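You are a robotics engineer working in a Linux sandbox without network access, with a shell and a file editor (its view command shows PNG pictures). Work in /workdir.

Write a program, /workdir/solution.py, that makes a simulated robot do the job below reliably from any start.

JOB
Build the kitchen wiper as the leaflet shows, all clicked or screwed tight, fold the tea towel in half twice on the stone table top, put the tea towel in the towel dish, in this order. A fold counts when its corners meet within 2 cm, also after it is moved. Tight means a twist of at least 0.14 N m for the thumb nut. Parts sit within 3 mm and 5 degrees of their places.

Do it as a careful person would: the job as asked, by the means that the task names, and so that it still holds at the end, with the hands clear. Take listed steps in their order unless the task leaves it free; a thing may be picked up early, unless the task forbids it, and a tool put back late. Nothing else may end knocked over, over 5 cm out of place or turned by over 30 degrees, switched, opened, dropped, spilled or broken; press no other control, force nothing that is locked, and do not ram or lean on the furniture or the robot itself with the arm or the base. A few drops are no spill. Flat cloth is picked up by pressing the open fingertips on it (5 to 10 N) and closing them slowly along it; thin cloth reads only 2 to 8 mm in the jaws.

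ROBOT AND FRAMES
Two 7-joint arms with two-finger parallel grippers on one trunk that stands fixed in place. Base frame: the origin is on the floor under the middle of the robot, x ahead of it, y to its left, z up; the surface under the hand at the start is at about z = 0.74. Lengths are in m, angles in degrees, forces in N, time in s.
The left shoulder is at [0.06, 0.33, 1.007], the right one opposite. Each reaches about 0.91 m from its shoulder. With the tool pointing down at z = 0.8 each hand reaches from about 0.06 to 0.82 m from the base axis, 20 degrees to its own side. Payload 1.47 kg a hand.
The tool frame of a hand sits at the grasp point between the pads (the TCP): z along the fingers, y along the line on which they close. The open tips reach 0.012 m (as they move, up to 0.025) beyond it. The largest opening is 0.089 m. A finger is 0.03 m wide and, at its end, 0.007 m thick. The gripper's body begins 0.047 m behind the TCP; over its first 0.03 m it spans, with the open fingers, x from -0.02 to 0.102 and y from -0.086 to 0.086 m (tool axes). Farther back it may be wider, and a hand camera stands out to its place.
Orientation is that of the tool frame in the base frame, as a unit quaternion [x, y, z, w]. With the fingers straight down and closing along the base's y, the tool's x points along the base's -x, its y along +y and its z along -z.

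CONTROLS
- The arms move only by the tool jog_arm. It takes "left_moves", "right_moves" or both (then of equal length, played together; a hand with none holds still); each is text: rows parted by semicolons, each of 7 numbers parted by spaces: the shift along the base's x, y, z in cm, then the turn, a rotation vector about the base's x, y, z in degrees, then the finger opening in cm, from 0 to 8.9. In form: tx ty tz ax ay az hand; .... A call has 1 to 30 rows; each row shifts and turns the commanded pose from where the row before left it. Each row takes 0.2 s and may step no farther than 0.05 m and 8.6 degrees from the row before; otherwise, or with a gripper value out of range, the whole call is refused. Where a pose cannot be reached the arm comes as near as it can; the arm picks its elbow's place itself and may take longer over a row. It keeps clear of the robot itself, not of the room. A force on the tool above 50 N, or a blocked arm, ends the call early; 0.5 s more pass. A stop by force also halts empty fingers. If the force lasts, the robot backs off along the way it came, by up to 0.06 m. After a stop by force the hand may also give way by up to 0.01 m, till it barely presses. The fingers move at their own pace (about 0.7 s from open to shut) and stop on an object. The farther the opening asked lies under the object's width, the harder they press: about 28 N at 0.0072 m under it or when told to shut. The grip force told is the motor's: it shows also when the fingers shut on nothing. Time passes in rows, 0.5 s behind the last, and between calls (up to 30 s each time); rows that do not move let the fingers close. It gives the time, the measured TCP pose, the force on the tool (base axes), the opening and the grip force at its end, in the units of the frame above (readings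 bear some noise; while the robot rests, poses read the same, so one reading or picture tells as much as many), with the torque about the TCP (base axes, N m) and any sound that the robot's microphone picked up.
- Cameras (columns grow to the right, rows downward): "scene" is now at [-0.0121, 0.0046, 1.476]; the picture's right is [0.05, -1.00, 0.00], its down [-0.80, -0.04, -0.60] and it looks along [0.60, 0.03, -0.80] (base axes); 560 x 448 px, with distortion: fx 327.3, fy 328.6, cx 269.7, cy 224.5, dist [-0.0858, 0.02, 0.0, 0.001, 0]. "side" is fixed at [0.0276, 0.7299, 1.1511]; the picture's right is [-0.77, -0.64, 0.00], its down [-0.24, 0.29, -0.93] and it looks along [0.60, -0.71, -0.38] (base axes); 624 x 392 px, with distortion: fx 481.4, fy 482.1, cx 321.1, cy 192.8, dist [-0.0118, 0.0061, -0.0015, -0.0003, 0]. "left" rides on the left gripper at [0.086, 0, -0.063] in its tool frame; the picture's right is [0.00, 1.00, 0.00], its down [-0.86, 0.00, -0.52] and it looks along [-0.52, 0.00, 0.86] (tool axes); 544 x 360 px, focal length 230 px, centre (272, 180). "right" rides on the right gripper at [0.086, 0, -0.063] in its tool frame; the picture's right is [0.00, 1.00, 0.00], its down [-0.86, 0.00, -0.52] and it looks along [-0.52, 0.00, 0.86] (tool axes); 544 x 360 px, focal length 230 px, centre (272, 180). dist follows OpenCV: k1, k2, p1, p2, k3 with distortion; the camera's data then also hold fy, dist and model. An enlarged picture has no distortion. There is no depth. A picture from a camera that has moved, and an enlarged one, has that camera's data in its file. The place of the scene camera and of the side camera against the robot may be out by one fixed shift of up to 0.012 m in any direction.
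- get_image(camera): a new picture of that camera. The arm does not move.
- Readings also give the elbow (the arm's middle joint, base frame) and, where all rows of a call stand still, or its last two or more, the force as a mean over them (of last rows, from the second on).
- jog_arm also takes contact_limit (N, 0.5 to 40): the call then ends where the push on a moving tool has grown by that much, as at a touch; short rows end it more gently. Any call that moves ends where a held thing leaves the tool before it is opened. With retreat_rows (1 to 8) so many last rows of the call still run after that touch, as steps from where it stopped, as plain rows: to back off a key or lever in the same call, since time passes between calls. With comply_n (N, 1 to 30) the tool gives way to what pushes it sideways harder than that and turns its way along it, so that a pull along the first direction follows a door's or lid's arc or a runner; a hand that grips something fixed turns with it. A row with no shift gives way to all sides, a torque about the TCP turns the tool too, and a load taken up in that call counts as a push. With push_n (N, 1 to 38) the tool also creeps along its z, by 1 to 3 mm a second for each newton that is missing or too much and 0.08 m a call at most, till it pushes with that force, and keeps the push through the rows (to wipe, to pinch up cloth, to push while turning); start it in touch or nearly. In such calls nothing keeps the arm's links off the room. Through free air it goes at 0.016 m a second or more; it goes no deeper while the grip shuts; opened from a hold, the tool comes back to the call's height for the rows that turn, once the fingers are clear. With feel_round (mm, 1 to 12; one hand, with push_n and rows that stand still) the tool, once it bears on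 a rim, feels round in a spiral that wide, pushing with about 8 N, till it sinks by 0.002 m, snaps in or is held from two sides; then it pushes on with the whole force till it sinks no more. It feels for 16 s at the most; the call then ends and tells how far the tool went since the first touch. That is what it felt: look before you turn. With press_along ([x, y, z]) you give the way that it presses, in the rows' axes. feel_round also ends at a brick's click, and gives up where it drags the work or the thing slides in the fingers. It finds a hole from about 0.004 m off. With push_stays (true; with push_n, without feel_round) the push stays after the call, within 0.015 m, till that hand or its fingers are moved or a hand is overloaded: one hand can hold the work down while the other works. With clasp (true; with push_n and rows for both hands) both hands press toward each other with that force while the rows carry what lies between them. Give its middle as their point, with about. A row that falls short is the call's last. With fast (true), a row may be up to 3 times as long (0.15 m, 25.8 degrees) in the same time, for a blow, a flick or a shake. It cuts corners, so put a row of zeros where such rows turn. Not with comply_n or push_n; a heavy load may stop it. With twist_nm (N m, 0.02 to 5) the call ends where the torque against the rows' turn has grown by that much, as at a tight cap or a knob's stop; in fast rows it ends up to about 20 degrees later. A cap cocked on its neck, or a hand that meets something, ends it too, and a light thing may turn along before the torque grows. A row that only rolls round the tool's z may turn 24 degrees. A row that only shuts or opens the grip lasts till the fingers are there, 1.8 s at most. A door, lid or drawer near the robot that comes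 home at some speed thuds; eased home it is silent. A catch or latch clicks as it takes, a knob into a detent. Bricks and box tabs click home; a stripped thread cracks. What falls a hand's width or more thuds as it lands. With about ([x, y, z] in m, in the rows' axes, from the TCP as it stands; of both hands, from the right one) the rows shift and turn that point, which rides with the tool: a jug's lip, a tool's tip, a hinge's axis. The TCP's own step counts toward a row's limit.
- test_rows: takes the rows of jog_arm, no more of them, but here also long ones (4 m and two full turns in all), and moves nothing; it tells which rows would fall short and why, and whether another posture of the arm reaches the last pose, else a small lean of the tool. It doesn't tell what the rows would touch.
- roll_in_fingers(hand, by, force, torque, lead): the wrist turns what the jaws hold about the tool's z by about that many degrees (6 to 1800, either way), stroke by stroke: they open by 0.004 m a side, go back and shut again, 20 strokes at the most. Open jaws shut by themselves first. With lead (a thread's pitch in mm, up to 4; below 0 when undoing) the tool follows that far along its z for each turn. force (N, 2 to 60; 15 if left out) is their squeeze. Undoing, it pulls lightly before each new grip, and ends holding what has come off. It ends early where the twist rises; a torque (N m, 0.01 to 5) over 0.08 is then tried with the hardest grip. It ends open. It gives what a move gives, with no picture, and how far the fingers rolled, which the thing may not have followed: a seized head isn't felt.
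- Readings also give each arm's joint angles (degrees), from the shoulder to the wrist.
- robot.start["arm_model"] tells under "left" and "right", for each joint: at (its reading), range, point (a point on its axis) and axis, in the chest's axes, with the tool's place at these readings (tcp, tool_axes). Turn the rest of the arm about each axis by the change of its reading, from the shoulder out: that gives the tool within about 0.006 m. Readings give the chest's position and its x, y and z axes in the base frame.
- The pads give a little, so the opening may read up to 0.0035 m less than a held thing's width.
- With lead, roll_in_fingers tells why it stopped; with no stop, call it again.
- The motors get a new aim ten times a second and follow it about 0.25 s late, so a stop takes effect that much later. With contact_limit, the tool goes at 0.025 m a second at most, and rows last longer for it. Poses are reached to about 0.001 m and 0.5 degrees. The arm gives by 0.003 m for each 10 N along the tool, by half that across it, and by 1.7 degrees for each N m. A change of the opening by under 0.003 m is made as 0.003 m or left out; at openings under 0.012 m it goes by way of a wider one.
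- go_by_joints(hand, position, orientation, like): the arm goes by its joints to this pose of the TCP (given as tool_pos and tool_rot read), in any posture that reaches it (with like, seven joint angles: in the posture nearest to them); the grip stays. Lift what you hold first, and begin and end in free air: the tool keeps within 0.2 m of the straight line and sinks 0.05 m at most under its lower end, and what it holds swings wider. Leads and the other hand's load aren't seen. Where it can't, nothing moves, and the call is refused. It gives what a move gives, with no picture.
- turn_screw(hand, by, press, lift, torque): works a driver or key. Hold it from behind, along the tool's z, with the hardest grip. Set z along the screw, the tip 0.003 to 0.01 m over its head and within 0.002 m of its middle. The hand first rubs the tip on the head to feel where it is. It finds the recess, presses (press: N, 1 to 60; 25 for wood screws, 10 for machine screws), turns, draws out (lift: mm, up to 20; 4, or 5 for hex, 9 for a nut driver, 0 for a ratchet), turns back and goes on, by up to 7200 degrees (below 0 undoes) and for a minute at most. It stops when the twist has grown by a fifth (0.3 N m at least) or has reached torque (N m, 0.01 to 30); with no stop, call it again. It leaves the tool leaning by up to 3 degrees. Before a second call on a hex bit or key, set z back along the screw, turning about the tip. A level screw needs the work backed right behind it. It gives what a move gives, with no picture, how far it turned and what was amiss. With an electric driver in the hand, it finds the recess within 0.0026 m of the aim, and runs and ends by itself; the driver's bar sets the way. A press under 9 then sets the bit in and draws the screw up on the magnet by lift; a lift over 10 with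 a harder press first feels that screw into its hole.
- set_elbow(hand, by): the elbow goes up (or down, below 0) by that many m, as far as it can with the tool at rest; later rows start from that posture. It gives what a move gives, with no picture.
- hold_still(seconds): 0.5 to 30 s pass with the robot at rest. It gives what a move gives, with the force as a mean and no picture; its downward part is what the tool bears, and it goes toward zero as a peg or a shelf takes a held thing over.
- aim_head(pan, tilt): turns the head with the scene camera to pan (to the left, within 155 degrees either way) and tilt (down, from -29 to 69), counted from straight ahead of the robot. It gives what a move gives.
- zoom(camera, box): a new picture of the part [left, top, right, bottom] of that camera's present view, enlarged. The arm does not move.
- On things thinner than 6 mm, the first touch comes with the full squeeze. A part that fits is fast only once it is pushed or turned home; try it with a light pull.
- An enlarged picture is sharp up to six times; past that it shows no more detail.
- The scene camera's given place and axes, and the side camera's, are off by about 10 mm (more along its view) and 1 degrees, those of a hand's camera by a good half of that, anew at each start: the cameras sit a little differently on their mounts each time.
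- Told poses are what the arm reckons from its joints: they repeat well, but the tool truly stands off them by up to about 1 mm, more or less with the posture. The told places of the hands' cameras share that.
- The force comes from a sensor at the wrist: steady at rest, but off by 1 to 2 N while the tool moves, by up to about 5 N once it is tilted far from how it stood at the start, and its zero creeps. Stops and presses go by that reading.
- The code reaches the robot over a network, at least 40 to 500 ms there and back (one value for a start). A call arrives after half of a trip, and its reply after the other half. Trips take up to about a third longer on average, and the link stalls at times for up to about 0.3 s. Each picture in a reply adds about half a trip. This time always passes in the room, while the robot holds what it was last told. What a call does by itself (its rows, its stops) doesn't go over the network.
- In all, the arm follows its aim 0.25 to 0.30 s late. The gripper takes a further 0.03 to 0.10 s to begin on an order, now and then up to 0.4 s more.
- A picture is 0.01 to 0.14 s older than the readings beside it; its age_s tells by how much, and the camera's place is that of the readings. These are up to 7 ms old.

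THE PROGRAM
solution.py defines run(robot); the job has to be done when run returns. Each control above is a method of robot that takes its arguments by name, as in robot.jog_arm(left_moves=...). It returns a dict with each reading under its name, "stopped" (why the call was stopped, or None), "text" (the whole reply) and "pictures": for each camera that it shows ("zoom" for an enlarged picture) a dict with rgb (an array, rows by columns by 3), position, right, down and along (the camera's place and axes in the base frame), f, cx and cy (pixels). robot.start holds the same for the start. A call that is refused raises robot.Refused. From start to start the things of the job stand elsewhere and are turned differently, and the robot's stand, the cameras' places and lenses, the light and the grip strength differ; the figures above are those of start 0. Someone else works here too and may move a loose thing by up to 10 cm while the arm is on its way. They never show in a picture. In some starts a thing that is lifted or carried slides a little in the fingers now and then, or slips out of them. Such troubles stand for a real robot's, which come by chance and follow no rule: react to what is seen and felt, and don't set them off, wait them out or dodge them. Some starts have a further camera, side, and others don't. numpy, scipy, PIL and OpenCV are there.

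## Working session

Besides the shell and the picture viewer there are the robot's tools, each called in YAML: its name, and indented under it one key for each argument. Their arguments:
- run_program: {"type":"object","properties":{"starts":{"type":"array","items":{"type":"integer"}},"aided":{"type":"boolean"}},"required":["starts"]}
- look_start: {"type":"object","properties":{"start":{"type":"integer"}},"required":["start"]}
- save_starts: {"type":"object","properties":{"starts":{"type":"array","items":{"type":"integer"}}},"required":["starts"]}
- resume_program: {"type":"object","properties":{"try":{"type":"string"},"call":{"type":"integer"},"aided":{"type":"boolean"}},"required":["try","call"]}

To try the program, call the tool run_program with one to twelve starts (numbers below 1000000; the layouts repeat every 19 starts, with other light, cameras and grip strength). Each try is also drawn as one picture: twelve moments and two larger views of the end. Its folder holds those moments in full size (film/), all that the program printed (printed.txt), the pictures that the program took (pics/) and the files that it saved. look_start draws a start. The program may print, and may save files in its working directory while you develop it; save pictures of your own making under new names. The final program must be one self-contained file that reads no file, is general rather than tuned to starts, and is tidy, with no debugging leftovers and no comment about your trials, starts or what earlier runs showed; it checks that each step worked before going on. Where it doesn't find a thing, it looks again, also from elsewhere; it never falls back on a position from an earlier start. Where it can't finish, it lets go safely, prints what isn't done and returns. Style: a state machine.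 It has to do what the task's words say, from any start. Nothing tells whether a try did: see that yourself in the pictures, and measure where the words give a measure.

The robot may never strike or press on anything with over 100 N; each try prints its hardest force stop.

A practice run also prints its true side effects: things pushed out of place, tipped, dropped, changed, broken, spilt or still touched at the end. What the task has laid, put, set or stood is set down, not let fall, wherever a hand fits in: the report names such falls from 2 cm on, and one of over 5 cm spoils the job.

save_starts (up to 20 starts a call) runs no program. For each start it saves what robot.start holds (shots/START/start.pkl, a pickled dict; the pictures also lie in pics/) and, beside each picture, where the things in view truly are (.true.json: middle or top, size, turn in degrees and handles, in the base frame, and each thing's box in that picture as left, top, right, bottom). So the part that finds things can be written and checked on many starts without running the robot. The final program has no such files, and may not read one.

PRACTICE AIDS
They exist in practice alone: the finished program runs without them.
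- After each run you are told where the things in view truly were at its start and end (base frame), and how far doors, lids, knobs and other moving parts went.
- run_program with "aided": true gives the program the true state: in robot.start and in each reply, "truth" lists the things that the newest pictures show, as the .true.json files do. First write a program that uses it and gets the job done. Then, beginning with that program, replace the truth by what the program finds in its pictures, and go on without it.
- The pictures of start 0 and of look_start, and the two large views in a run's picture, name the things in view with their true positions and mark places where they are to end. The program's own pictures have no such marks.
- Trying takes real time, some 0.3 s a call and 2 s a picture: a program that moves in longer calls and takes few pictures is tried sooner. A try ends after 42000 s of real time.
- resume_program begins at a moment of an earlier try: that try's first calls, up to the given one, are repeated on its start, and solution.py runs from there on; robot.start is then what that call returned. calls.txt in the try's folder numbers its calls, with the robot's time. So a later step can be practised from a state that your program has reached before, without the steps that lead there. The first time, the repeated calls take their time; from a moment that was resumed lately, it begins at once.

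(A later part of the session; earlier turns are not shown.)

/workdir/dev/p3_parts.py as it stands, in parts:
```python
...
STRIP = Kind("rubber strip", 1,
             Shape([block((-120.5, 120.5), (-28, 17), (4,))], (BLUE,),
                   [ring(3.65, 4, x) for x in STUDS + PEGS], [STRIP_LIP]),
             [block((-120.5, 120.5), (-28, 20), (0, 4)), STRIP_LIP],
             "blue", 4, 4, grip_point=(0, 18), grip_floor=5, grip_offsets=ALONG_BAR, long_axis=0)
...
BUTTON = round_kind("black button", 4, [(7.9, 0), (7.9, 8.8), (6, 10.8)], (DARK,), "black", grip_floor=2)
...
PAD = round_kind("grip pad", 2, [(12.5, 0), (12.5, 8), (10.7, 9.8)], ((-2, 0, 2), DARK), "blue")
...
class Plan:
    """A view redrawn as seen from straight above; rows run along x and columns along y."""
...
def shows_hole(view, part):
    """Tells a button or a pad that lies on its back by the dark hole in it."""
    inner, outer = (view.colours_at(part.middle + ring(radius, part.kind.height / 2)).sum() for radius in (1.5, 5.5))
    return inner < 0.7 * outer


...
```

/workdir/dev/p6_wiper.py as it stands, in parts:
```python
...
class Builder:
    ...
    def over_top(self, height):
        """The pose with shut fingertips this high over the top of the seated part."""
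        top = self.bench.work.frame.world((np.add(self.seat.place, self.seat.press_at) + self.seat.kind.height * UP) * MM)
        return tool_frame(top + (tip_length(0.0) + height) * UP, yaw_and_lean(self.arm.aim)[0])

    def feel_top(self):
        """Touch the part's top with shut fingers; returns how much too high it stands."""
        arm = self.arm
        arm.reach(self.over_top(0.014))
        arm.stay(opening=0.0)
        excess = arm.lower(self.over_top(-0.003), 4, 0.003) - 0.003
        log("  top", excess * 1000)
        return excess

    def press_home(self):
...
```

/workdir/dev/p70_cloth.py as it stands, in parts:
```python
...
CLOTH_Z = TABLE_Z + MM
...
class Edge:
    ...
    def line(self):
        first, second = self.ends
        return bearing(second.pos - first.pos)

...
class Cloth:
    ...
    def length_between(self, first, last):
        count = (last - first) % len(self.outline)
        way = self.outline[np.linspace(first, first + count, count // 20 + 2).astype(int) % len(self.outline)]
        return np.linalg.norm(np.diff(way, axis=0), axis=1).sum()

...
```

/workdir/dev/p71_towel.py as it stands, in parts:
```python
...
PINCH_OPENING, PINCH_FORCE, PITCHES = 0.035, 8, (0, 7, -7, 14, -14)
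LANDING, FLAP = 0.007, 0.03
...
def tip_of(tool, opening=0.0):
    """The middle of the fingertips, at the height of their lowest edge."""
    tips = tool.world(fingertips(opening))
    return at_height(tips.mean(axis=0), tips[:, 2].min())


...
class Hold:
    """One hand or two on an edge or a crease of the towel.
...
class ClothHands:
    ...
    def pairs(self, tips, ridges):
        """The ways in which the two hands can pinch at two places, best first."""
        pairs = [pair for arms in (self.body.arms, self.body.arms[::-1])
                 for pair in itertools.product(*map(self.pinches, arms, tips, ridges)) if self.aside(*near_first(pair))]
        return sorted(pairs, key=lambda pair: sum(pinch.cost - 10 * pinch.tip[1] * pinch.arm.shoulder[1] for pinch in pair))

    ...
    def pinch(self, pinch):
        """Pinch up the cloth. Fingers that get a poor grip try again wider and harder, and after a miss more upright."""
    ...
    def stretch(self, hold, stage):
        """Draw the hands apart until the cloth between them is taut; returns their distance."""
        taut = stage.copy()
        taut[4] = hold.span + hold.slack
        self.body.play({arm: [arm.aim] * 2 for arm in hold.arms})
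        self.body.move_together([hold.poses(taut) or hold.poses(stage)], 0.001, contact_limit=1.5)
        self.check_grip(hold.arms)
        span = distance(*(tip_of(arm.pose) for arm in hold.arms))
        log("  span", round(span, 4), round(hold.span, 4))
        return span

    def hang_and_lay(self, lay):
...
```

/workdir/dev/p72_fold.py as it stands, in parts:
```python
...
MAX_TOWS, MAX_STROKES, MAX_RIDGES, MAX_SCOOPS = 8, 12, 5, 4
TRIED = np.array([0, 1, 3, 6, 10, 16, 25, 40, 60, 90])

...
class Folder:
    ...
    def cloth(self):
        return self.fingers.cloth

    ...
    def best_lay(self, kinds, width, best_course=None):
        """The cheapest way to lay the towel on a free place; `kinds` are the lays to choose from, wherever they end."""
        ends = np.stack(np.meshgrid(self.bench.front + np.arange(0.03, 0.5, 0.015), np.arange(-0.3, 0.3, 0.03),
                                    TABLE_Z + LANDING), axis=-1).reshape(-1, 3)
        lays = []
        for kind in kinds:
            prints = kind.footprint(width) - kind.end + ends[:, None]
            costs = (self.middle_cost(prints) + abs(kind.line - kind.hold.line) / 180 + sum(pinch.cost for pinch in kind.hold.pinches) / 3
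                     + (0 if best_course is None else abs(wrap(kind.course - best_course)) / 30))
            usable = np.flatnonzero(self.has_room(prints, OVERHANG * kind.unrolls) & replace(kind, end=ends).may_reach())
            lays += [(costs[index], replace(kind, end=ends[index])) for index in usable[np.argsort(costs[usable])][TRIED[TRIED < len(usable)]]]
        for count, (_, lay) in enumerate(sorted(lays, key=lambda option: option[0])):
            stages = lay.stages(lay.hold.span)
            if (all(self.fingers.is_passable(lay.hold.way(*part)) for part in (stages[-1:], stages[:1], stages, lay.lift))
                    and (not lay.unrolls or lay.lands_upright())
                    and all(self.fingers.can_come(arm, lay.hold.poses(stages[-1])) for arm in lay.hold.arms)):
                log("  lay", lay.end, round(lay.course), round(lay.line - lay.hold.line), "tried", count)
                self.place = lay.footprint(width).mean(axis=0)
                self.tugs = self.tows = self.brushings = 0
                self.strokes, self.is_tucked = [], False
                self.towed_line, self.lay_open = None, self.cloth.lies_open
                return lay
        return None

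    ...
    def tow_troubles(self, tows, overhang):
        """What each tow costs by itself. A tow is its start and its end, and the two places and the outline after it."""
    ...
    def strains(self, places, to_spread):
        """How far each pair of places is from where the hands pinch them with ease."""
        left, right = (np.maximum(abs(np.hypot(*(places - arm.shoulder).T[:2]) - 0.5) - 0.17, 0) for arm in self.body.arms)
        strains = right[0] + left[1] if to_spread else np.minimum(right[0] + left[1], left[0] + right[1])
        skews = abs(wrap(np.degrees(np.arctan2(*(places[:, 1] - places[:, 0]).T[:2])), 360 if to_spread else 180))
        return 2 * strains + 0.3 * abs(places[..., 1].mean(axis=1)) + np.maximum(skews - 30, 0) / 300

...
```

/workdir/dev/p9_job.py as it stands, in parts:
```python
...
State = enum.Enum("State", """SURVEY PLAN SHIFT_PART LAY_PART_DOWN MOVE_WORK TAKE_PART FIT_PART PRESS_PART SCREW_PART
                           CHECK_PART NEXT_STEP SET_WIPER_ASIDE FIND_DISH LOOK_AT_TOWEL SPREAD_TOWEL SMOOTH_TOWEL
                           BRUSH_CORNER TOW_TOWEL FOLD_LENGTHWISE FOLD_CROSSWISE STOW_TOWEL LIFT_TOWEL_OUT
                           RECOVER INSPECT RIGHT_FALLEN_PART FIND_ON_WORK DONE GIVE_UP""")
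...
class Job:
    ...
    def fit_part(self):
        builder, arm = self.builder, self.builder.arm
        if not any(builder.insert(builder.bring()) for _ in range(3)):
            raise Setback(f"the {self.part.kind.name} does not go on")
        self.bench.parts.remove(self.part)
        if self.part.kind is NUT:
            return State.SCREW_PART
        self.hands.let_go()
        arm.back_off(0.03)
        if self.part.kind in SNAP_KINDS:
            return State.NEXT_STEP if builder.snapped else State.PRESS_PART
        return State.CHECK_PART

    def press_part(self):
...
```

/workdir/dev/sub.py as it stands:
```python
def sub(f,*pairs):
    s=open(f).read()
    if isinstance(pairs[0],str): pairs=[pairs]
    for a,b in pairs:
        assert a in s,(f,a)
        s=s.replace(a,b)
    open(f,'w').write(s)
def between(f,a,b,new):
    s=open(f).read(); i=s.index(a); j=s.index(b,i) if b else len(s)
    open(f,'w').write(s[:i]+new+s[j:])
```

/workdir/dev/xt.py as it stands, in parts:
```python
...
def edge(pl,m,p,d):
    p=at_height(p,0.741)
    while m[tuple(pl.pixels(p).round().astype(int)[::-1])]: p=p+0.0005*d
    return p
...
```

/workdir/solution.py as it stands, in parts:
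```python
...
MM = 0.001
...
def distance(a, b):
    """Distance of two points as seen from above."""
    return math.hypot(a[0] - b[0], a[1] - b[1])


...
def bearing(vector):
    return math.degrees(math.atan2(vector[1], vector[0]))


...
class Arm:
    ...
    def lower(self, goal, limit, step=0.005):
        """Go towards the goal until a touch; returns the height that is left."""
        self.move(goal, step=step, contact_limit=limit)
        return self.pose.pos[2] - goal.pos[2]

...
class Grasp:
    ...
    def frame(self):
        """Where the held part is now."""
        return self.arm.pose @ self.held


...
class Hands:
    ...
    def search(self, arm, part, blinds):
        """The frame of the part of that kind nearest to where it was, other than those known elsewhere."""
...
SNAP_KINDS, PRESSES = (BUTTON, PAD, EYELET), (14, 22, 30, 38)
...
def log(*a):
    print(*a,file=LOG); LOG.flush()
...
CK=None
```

```bash
cd /workdir/dev; cat > e.py <<'E'
from sub import *
sub('p9_job.py','''        if self.part.kind in SNAP_KINDS:
            return State.NEXT_STEP if builder.snapped else State.PRESS_PART
        return State.CHECK_PART
''','''        return State.PRESS_PART if self.part.kind in SNAP_KINDS else State.CHECK_PART
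''')
sub('p72_fold.py','for count, (_, lay) in enumerate(sorted(lays, key=lambda option: option[0])):','for _, lay in sorted(lays, key=lambda option: option[0]):')
sub('p72_fold.py',', "tried", count)',')')
E
python3 e.py
cat > mk.sh <<'E'
#!/bin/bash
# mk.sh files... ; CK=path embeds a checkpoint; without files: the tidy final (debug lines stripped)
cd /workdir/dev
if [ $# -gt 0 ]; then cat p[0-9]*.py "$@" > ../solution.py
  if [ -n "$CK" ]; then echo "CK='$(base64 -w0 /workdir/runs/$CK)'" >> ../solution.py; else echo "CK=None" >> ../solution.py; fi
else cat p[0-9]*.py | grep -v -E '^\s+(log|draw|shot|seen|gaps)\(' > ../solution.py; fi
python3 -m py_compile ../solution.py
E
./mk.sh; grep -n "#" ../solution.py; sed -n 235,256p p2_vision.py; sed -n 148,165p p4_bench.py; cat t_fake.py | head -60
cat > t_unused.py <<'E'
import ast,re,collections
src=open('/workdir/solution.py').read(); t=ast.parse(src)
words=collections.Counter(re.findall(r'[A-Za-z_]\w*',src))
states=set(w.lower() for w in re.search(r'enum.Enum\("State", """(.*?)"""',src,re.S).group(1).split())
for n in ast.walk(t):
    if isinstance(n,(ast.FunctionDef,ast.ClassDef)) and words[n.name]<2 and n.name not in states and not n.name.startswith('__'): print('unused def',n.name,n.lineno)
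    if isinstance(n,ast.FunctionDef):
        st={x.id for x in ast.walk(n) if isinstance(x,ast.Name) and isinstance(x.ctx,ast.Store)}|{a.arg for a in n.args.args}
        ld={x.id for x in ast.walk(n) if isinstance(x,ast.Name) and isinstance(x.ctx,ast.Load)}
        u=st-ld-{'_','self','cls'}
        if u: print('unused local',n.name,n.lineno,u)
        if len(n.body)>1 and isinstance(n.body[-1],ast.Return) and isinstance(n.body[-1].value,ast.Name) and isinstance(n.body[-2],ast.Assign) and getattr(n.body[-2].targets[0],'id',None)==n.body[-1].value.id: print('assign-return',n.name,n.lineno)
ld={x.id for x in ast.walk(t) if isinstance(x,ast.Name) and isinstance(x.ctx,ast.Load)}
for n in t.body:
    if isinstance(n,ast.Assign):
        for x in ast.walk(n):
            if isinstance(x,ast.Name) and isinstance(x.ctx,ast.Store) and x.id not in ld: print('unused const',x.id,n.lineno)
    if isinstance(n,(ast.Import,ast.ImportFrom)):
        for a in n.names:
            if (a.asname or a.name) not in ld: print('unused import',a.name)
st={x.attr for x in ast.walk(t) if isinstance(x,ast.Attribute) and isinstance(x.ctx,ast.Store)}; la={x.attr for x in ast.walk(t) if isinstance(x,ast.Attribute) and isinstance(x.ctx,ast.Load)}
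print('attrs never read',st-la)
import builtins
defs={x.id for x in ast.walk(t) if isinstance(x,ast.Name) and isinstance(x.ctx,ast.Store)}|{n.name for n in ast.walk(t) if isinstance(n,(ast.FunctionDef,ast.ClassDef,ast.ExceptHandler))}|{a.arg for a in ast.walk(t) if isinstance(a,ast.arg)}|{(a.asname or a.name) for a in ast.walk(t) if isinstance(a,ast.alias)}|set(dir(builtins))
print('undefined',ld-defs); print('long lines',sum(len(l)>140 for l in src.split('\n')),max(map(len,src.split('\n'))))
E
python3 t_unused.py
```

```text
104:# ---------------------------------------------------------------- arms
112:GIVE, STRETCH = 0.00047, 0.00012  # m for each N of a push: along the fingers, and outwards
366:# ---------------------------------------------------------------- pictures and outlines
372:# Mixes of red, green and blue that are high on a part and low round it. The table is (1, 1, 1).
375:STONE = np.array([128, 121, 107], np.float32)  # the table top, to a camera with no colour cast
617:# ---------------------------------------------------------------- the wiper's parts
618:# All parts have z = 0 at their underside. In the head's frame x runs along the head and y
619:# towards the end of the handle. Lengths in this section are in mm.
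850:# ---------------------------------------------------------------- finding things
1109:# ---------------------------------------------------------------- the table and its other things
1319:# ---------------------------------------------------------------- picking up and putting down
1613:# ---------------------------------------------------------------- building the wiper
1978:# ---------------------------------------------------------------- seeing the tea towel
2200:# ---------------------------------------------------------------- handling cloth
2699:# ---------------------------------------------------------------- folding the tea towel
2702:SHORT_INSET, LONG_INSET = 28, 18  # mm from a corner to a pinch, along the edge
3114:# ---------------------------------------------------------------- looking over the table
3219:# ---------------------------------------------------------------- the state machine
3226:MAX_EXCESS = 0.0105  # of the twice folded towel's width, up to which its corners meet within 2 cm
                              for view in views for detail in shape.details]
        values = optimize.least_squares(residuals, values, loss="cauchy", max_nfev=25,
                                        f_scale=span / MM / 4).x
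        frame = placed(values)
    return frame, sum(m.hits(frame, tolerance + shape.play) for m in outlines) / sum(m.sought for m in outlines)


def follow_shape(shape, frame, view, freedom=ON_TABLE, blinds=(), least_merit=0.6):
    """The frame of a known thing that may have moved a little, or None if it is not there."""
    best, best_merit = None, least_merit
    for slack in (1, 2.5, 6):
        found, merit = fit_shape(shape, frame, [view], slack * np.array(freedom), slack * 3.5 * MM, blinds, MM)
        if merit > best_merit:
            best, best_merit = found, merit + 0.03
        if merit > 0.85:
            break
    log("  follow", round(best_merit - 0.03, 2), slack, round(merit, 2), (found.pos - frame.pos) * 1000, rotation_vector(found.axes @ frame.axes.T).round(1))
    draw(view, [(shape, best or found, blinds)], f"look{COUNT[0]}.png")
    return best
def find_dish(views, bench):
    """The dish, where it stood before or else where the largest dark patch lies."""
    guesses = [bench.dish.frame] if bench.dish else []
    for least_views in (1, 2):
        points = carved(views, dish_mask, (0.02,), bench, least_views)[:, :2]
        if len(points) > 300:
            middle, sides, angle = cv2.minAreaRect((points / MM).astype(np.float32))
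            guesses.append(Frame.level(at_height(np.array(middle) * MM, TABLE_Z), angle + 90 * (sides[0] < sides[1])))
    fits = [fit_shape(DISH.shape, guess, views, reach=0.02, blinds=bench.blinds) for guess in guesses]
    frame, merit = max(fits, key=lambda fit: fit[1], default=(None, 0.0))
    log("dish", [(f.pos, round(f.yaw), round(m, 2)) for f, m in fits])
    if merit < 0.45:
        raise Lost("the towel dish was not found")
    return Part(DISH, frame)


def merged(sightings, least_merit=0.8):
    """The parts that several views agree on, each where its closest views put it."""
# offline: a fake robot that only integrates rows, to catch python errors
exec(open('/workdir/dev/t_tow.py').read().split("if __name__=='__main__':\n    log")[0])
class Fake:
    Refused=KeyError
    def __init__(s,b): s.b=b; s.n=0; s.fail=0
    def go_by_joints(s,hand,position,orientation,like): return {hand+'_tool_pos':position,hand+'_tool_rot':orientation,'text':'','stopped':None}
    def jog_arm(s,**k):
        r={'text':'','stopped':None}; s.n+=1
        for a in s.b.arms:
            if a.side+'_moves' not in k: continue
            p=a.pose; rows=np.array([[float(v) for v in x.split()] for x in k[a.side+'_moves'].split(';')]); assert len(rows)<=30
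            for w in rows:
                assert np.linalg.norm(w[:3])<=5 and np.linalg.norm(w[3:6])<=8.6 and 0<=w[6]<=8.9,w
                p=Frame(p.pos+w[:3]/100,turn_by(w[3:6])@p.axes)
            z=tip_of(p,w[6]/100)[2]
            if z<0.7415: p=p.raised(0.7415-z); r['stopped']='touch' if 'contact_limit' in k else None
            width=max(w[6]/100,0.004) if w[6]>0 or a.width>0 else 0
            if w[6]==0 and a.width>0.01 and s.fail: s.fail-=1; width=0
            r.update({a.side+'_tool_pos':p.pos,a.side+'_tool_rot':Rotation.from_matrix(p.axes).as_quat(),a.side+'_grip_width':width,a.side+'_finger_force':25*(w[6]==0)})
        return r
ClothHands.hover=lambda self,arm,pose,opening,alone:self.hands.go(arm,pose.raised(CLOTH_HOVER),opening,alone)
job=bench_job(0); R=job.body.robot=Fake(job.body); F=job.folder=Folder(job.hands); G=F.fingers; F.map_table()
fr=Frame.level([0.52,0,CLOTH_Z],80); G.cloth=flat(fr,0.34,(1,1))
R.fail=1; print(F.can_be_smoothed()); job.smooth_towel(); print(F.can_be_smoothed()); R.fail=1; job.spread_towel(); F.lift_out(); G.cloth=flat(fr,0.34); job.tow_towel(); job.fold_lengthwise()
R.fail=2
try: job.fold_lengthwise()
except Setback as e: print(e); job.empty_hands()
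job.fold_crosswise(); job.stow_towel(); print(R.n)
for p in ('070_start76/s18','070_start93/s28','070_start77/s25','070_start80/s23'):
    G.cloth=c=load_cloth('/workdir/runs/'+p+'_plan.npz'); F.brushings=0; F.folds=0
    print(p,c.dog_ears,job.brush_corner(),F.can_be_smoothed()); job.spread_towel(); print(F.towed_line); job.spread_towel()
unused local merged 1269 {'pixel'}
assign-return feel_top 1874
assign-return stretch 2586
attrs never read set()
undefined set()
long lines 3 147
```

```bash
cd /workdir/dev; sed -n 1269,1284p ../solution.py; awk 'length>132{print FILENAME":"FNR": "$0}' p[0-9]*.py | grep -v " log("
```

```text
def merged(sightings, least_merit=0.8):
    """The parts that several views agree on, each where its closest views put it."""
    groups = []
    for part, pixel in sorted(sightings, key=lambda sighting: sighting[1] / sighting[0].merit ** 4):
        for group in groups:
            if group[0].kind is part.kind and distance(group[0].middle, part.middle) < 0.012:
                group.append(part)
                break
        else:
            groups.append([part])
    groups.sort(key=lambda group: (group[0].kind.is_round, -sum(part.merit - least_merit + 0.15 for part in group)))
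    parts = []
    for group in groups:
        part = group[0]
        wanted = sum(other.kind is part.kind for other in parts) < part.kind.count
        if wanted and max(other.merit for other in group) > least_merit and not any(other.covers(part.middle) for other in parts):
p3_parts.py:429:                 for guess in long_guesses(kind, Plan(view, low, high, z + kind.height * MM, 2 * MM, blinds)) for height in (0.006, 0.022)]
p3_parts.py:459:     if kind in (BUTTON, PAD) and best.frame.tilt < 25 and best.is_toppled != (np.mean([shows_hole(view, best) for view in views]) > 0.4):
p70_cloth.py:146:         return [bend if bend.merit > 0.3 and angles[bend.index] < 128 and all(distance(bend.pos, tip) > 0.04 for tip, _ in self.dog_ears)
p70_cloth.py:172:         marks = [replace(self.corner_at(index, 1), pos=self.outline[index], merit=0.0) for index in range(0, len(self.outline) - 20, 40)
p72_fold.py:58:         plan = functools.reduce(Plan.take_in, [Plan(view, low, high, CLOTH_Z + 2 * MM * self.folds, MM, bench.blinds) for view in views])
p72_fold.py:106:             costs = (self.middle_cost(prints) + abs(kind.line - kind.hold.line) / 180 + sum(pinch.cost for pinch in kind.hold.pinches) / 3
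p72_fold.py:109:             lays += [(costs[index], replace(kind, end=ends[index])) for index in usable[np.argsort(costs[usable])][TRIED[TRIED < len(usable)]]]
p72_fold.py:147:         holds = [Hold(list(pair), bearing(tips[1] - tips[0]), self.cloth.length_between(*places), edge.depth - FLAP - PINCH_OPENING / 2, slack)
p72_fold.py:220:             rests[index] = min(rests[index], 0.03 + np.min(self.tow_troubles(later, overhang) + self.strains(later[:, 2:4], to_spread)))
p72_fold.py:283:         return {ends: slack for ends, slack, allowed in sorted(slacks, key=lambda line: line[2] - line[1]) if slack > lenience * allowed}
p8_survey.py:43:         near = min((part for part in long_parts if part.kind is not STRIP), key=lambda part: abs(distance(part.middle, self.left.shoulder) - 0.45))
```

```bash
cd /workdir/dev; sed -n 427,430p p3_parts.py; sed -n 457,462p p3_parts.py; cat > e.py <<'E'
from sub import *
sub('p4_bench.py','for part, pixel in sorted(sightings','for part, _ in sorted(sightings')
sub('p6_wiper.py','''        excess = arm.lower(self.over_top(-0.003), 4, 0.003) - 0.003
        log("  top", excess * 1000)
        return excess
''','''        return arm.lower(self.over_top(-0.003), 4, 0.003) - 0.003
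''')
sub('p71_towel.py','''        span = distance(*(tip_of(arm.pose) for arm in hold.arms))
        log("  span", round(span, 4), round(hold.span, 4))
        return span
''','''        return distance(*(tip_of(arm.pose) for arm in hold.arms))
''')
sub('p70_cloth.py','''        return [bend if bend.merit > 0.3 and angles[bend.index] < 128 and all(distance(bend.pos, tip) > 0.04 for tip, _ in self.dog_ears)
                else''','''        return [bend if bend.merit > 0.3 and angles[bend.index] < 128
                and all(distance(bend.pos, tip) > 0.04 for tip, _ in self.dog_ears)
                else''')
sub('p70_cloth.py','''merit=0.0) for index in range(0, len(self.outline) - 20, 40)
''','''merit=0.0)
                 for index in range(0, len(self.outline) - 20, 40)
''')
sub('p72_fold.py','''        plan = functools.reduce(Plan.take_in, [Plan(view, low, high, CLOTH_Z + 2 * MM * self.folds, MM, bench.blinds) for view in views])
''','''        top = CLOTH_Z + 2 * MM * self.folds
        plan = functools.reduce(Plan.take_in, [Plan(view, low, high, top, MM, bench.blinds) for view in views])
''')
sub('p72_fold.py','''abs(kind.line - kind.hold.line) / 180 + sum(pinch.cost for pinch in kind.hold.pinches) / 3
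''','''abs(kind.line - kind.hold.line) / 180
                     + sum(pinch.cost for pinch in kind.hold.pinches) / 3
''')
sub('p72_fold.py','''            lays += [(costs[index], replace(kind, end=ends[index])) for index in usable[np.argsort(costs[usable])][TRIED[TRIED < len(usable)]]]
''','''            ranked = usable[np.argsort(costs[usable])]
            lays += [(costs[index], replace(kind, end=ends[index])) for index in ranked[RANKS[RANKS < len(ranked)]]]
''')
sub('p72_fold.py','TRIED = np.array([0, 1, 3, 6, 10, 16, 25, 40, 60, 90])','RANKS = np.array([0, 1, 3, 6, 10, 16, 25, 40, 60, 90])  # of the places for a lay, those that are checked in full')
sub('p72_fold.py','''        holds = [Hold(list(pair), bearing(tips[1] - tips[0]), self.cloth.length_between(*places), edge.depth - FLAP - PINCH_OPENING / 2, slack)
                 for pair in self.fingers.pairs(tips, ridges)]
''','''        span, drop = self.cloth.length_between(*places), edge.depth - FLAP - PINCH_OPENING / 2
        holds = [Hold(list(pair), bearing(tips[1] - tips[0]), span, drop, slack) for pair in self.fingers.pairs(tips, ridges)]
''')
sub('p72_fold.py','''            rests[index] = min(rests[index], 0.03 + np.min(self.tow_troubles(later, overhang) + self.strains(later[:, 2:4], to_spread)))
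''','''            sequels = self.tow_troubles(later, overhang) + self.strains(later[:, 2:4], to_spread)
            rests[index] = min(rests[index], 0.03 + sequels.min())
''')
sub('p72_fold.py','''        return {ends: slack for ends, slack, allowed in sorted(slacks, key=lambda line: line[2] - line[1]) if slack > lenience * allowed}
''','''        slacks.sort(key=lambda line: line[2] - line[1])
        return {ends: slack for ends, slack, allowed in slacks if slack > lenience * allowed}
''')
sub('p8_survey.py','''if part.kind is not STRIP), key=lambda''','''if part.kind is not STRIP),
                   key=lambda''')
sub('p3_parts.py','''2 * MM, blinds)) for height in (0.006, 0.022)]''','''2 * MM, blinds))
                for height in (0.006, 0.022)]''')
sub('p3_parts.py','''    if kind in (BUTTON, PAD) and best.frame.tilt < 25 and best.is_toppled != (np.mean([shows_hole(view, best) for view in views]) > 0.4):''','''    if (kind in (BUTTON, PAD) and best.frame.tilt < 25
            and best.is_toppled != (np.mean([shows_hole(view, best) for view in views]) > 0.4)):''')
E
python3 e.py; ./mk.sh; python3 t_unused.py; timeout 500 python3 t_fake.py 2>&1 | tail -12 | cut -c1-200; mkdir -p old13; cp p[0-9]*.py old13/; cp ../solution.py old13/solution.py
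```

```text
    if not kind.is_round:
        return [guess.raised(height) for view in views
                for guess in long_guesses(kind, Plan(view, low, high, z + kind.height * MM, 2 * MM, blinds)) for height in (0.006, 0.022)]
    rays = [(view.camera.pos, unit(at_height(guess.pos, z) - view.camera.pos))
    found = [part for part in found if lies_apart(part, taken, 0.008 if kind.is_round else 0.06)]
    best = max(found, key=lambda part: part.merit + 0.02 * part.frame.axes[2, 2], default=Part(kind, NO_ERROR))
    if kind in (BUTTON, PAD) and best.frame.tilt < 25 and best.is_toppled != (np.mean([shows_hole(view, best) for view in views]) > 0.4):
        best = best.turned([180, 0, 0])
    best = fitted(best, views, blinds)
    flat = fitted(Part(kind, Frame.level(at_height(best.frame.pos, TABLE_Z), best.frame.yaw)), views, blinds, ON_TABLE)
attrs never read set()
undefined set()
long lines 0 132
  tow [ 0.6367 -0.1821  0.741 ] [ 0.4328 -0.2325  0.741 ] -44.37972845834965 0.052 0.037
126.61156672738507
  edges [(2.43, False, 0.358), (2.02, True, 0.245), (1.38, True, 0.24), (1.33, True, 0.266), (1.17, False, 0.358), (1.22, True, 0.208), (1.15, True, 0.201), (1.07, True, 0.2), (1.1, False, 0.33), (0.9
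  tow [ 0.6886 -0.0482  0.741 ] [ 0.7105 -0.257   0.741 ] -38.58739647542147 0.051 0.242
  brushed [0.4339 0.1431 0.741 ]
  slack [2.6, 9.5, 6.0, -0.5, 8.4, 3.9] [0.89, 0.1, 0.0, 0.9]
070_start80/s23 [(array([0.4339, 0.1431, 0.741 ]), array([ 0.8486, -0.529 ,  0.    ]))] State.LOOK_AT_TOWEL False
  edges [(2.16, True, 0.254), (1.33, True, 0.225), (1.09, True, 0.185), (1.14, True, 0.192), (0.9, False, 0.366), (0.93, False, 0.291), (0.93, False, 0.251), (0.92, False, 0.341), (0.76, False, 0.355)
  tow [0.6689 0.0762 0.741 ] [0.5227 0.2269 0.741 ] 46.18196039650222 0.052 0.017
58.80880704228868
  edges [(2.16, True, 0.254), (1.33, True, 0.225), (1.09, True, 0.185), (1.14, True, 0.192), (0.93, False, 0.251), (0.93, False, 0.291), (0.92, False, 0.341), (0.9, False, 0.366), (0.78, False, 0.212)
  tow [0.6689 0.0762 0.741 ] [0.5227 0.2269 0.741 ] 46.18196039650222 0.052 0.017
```

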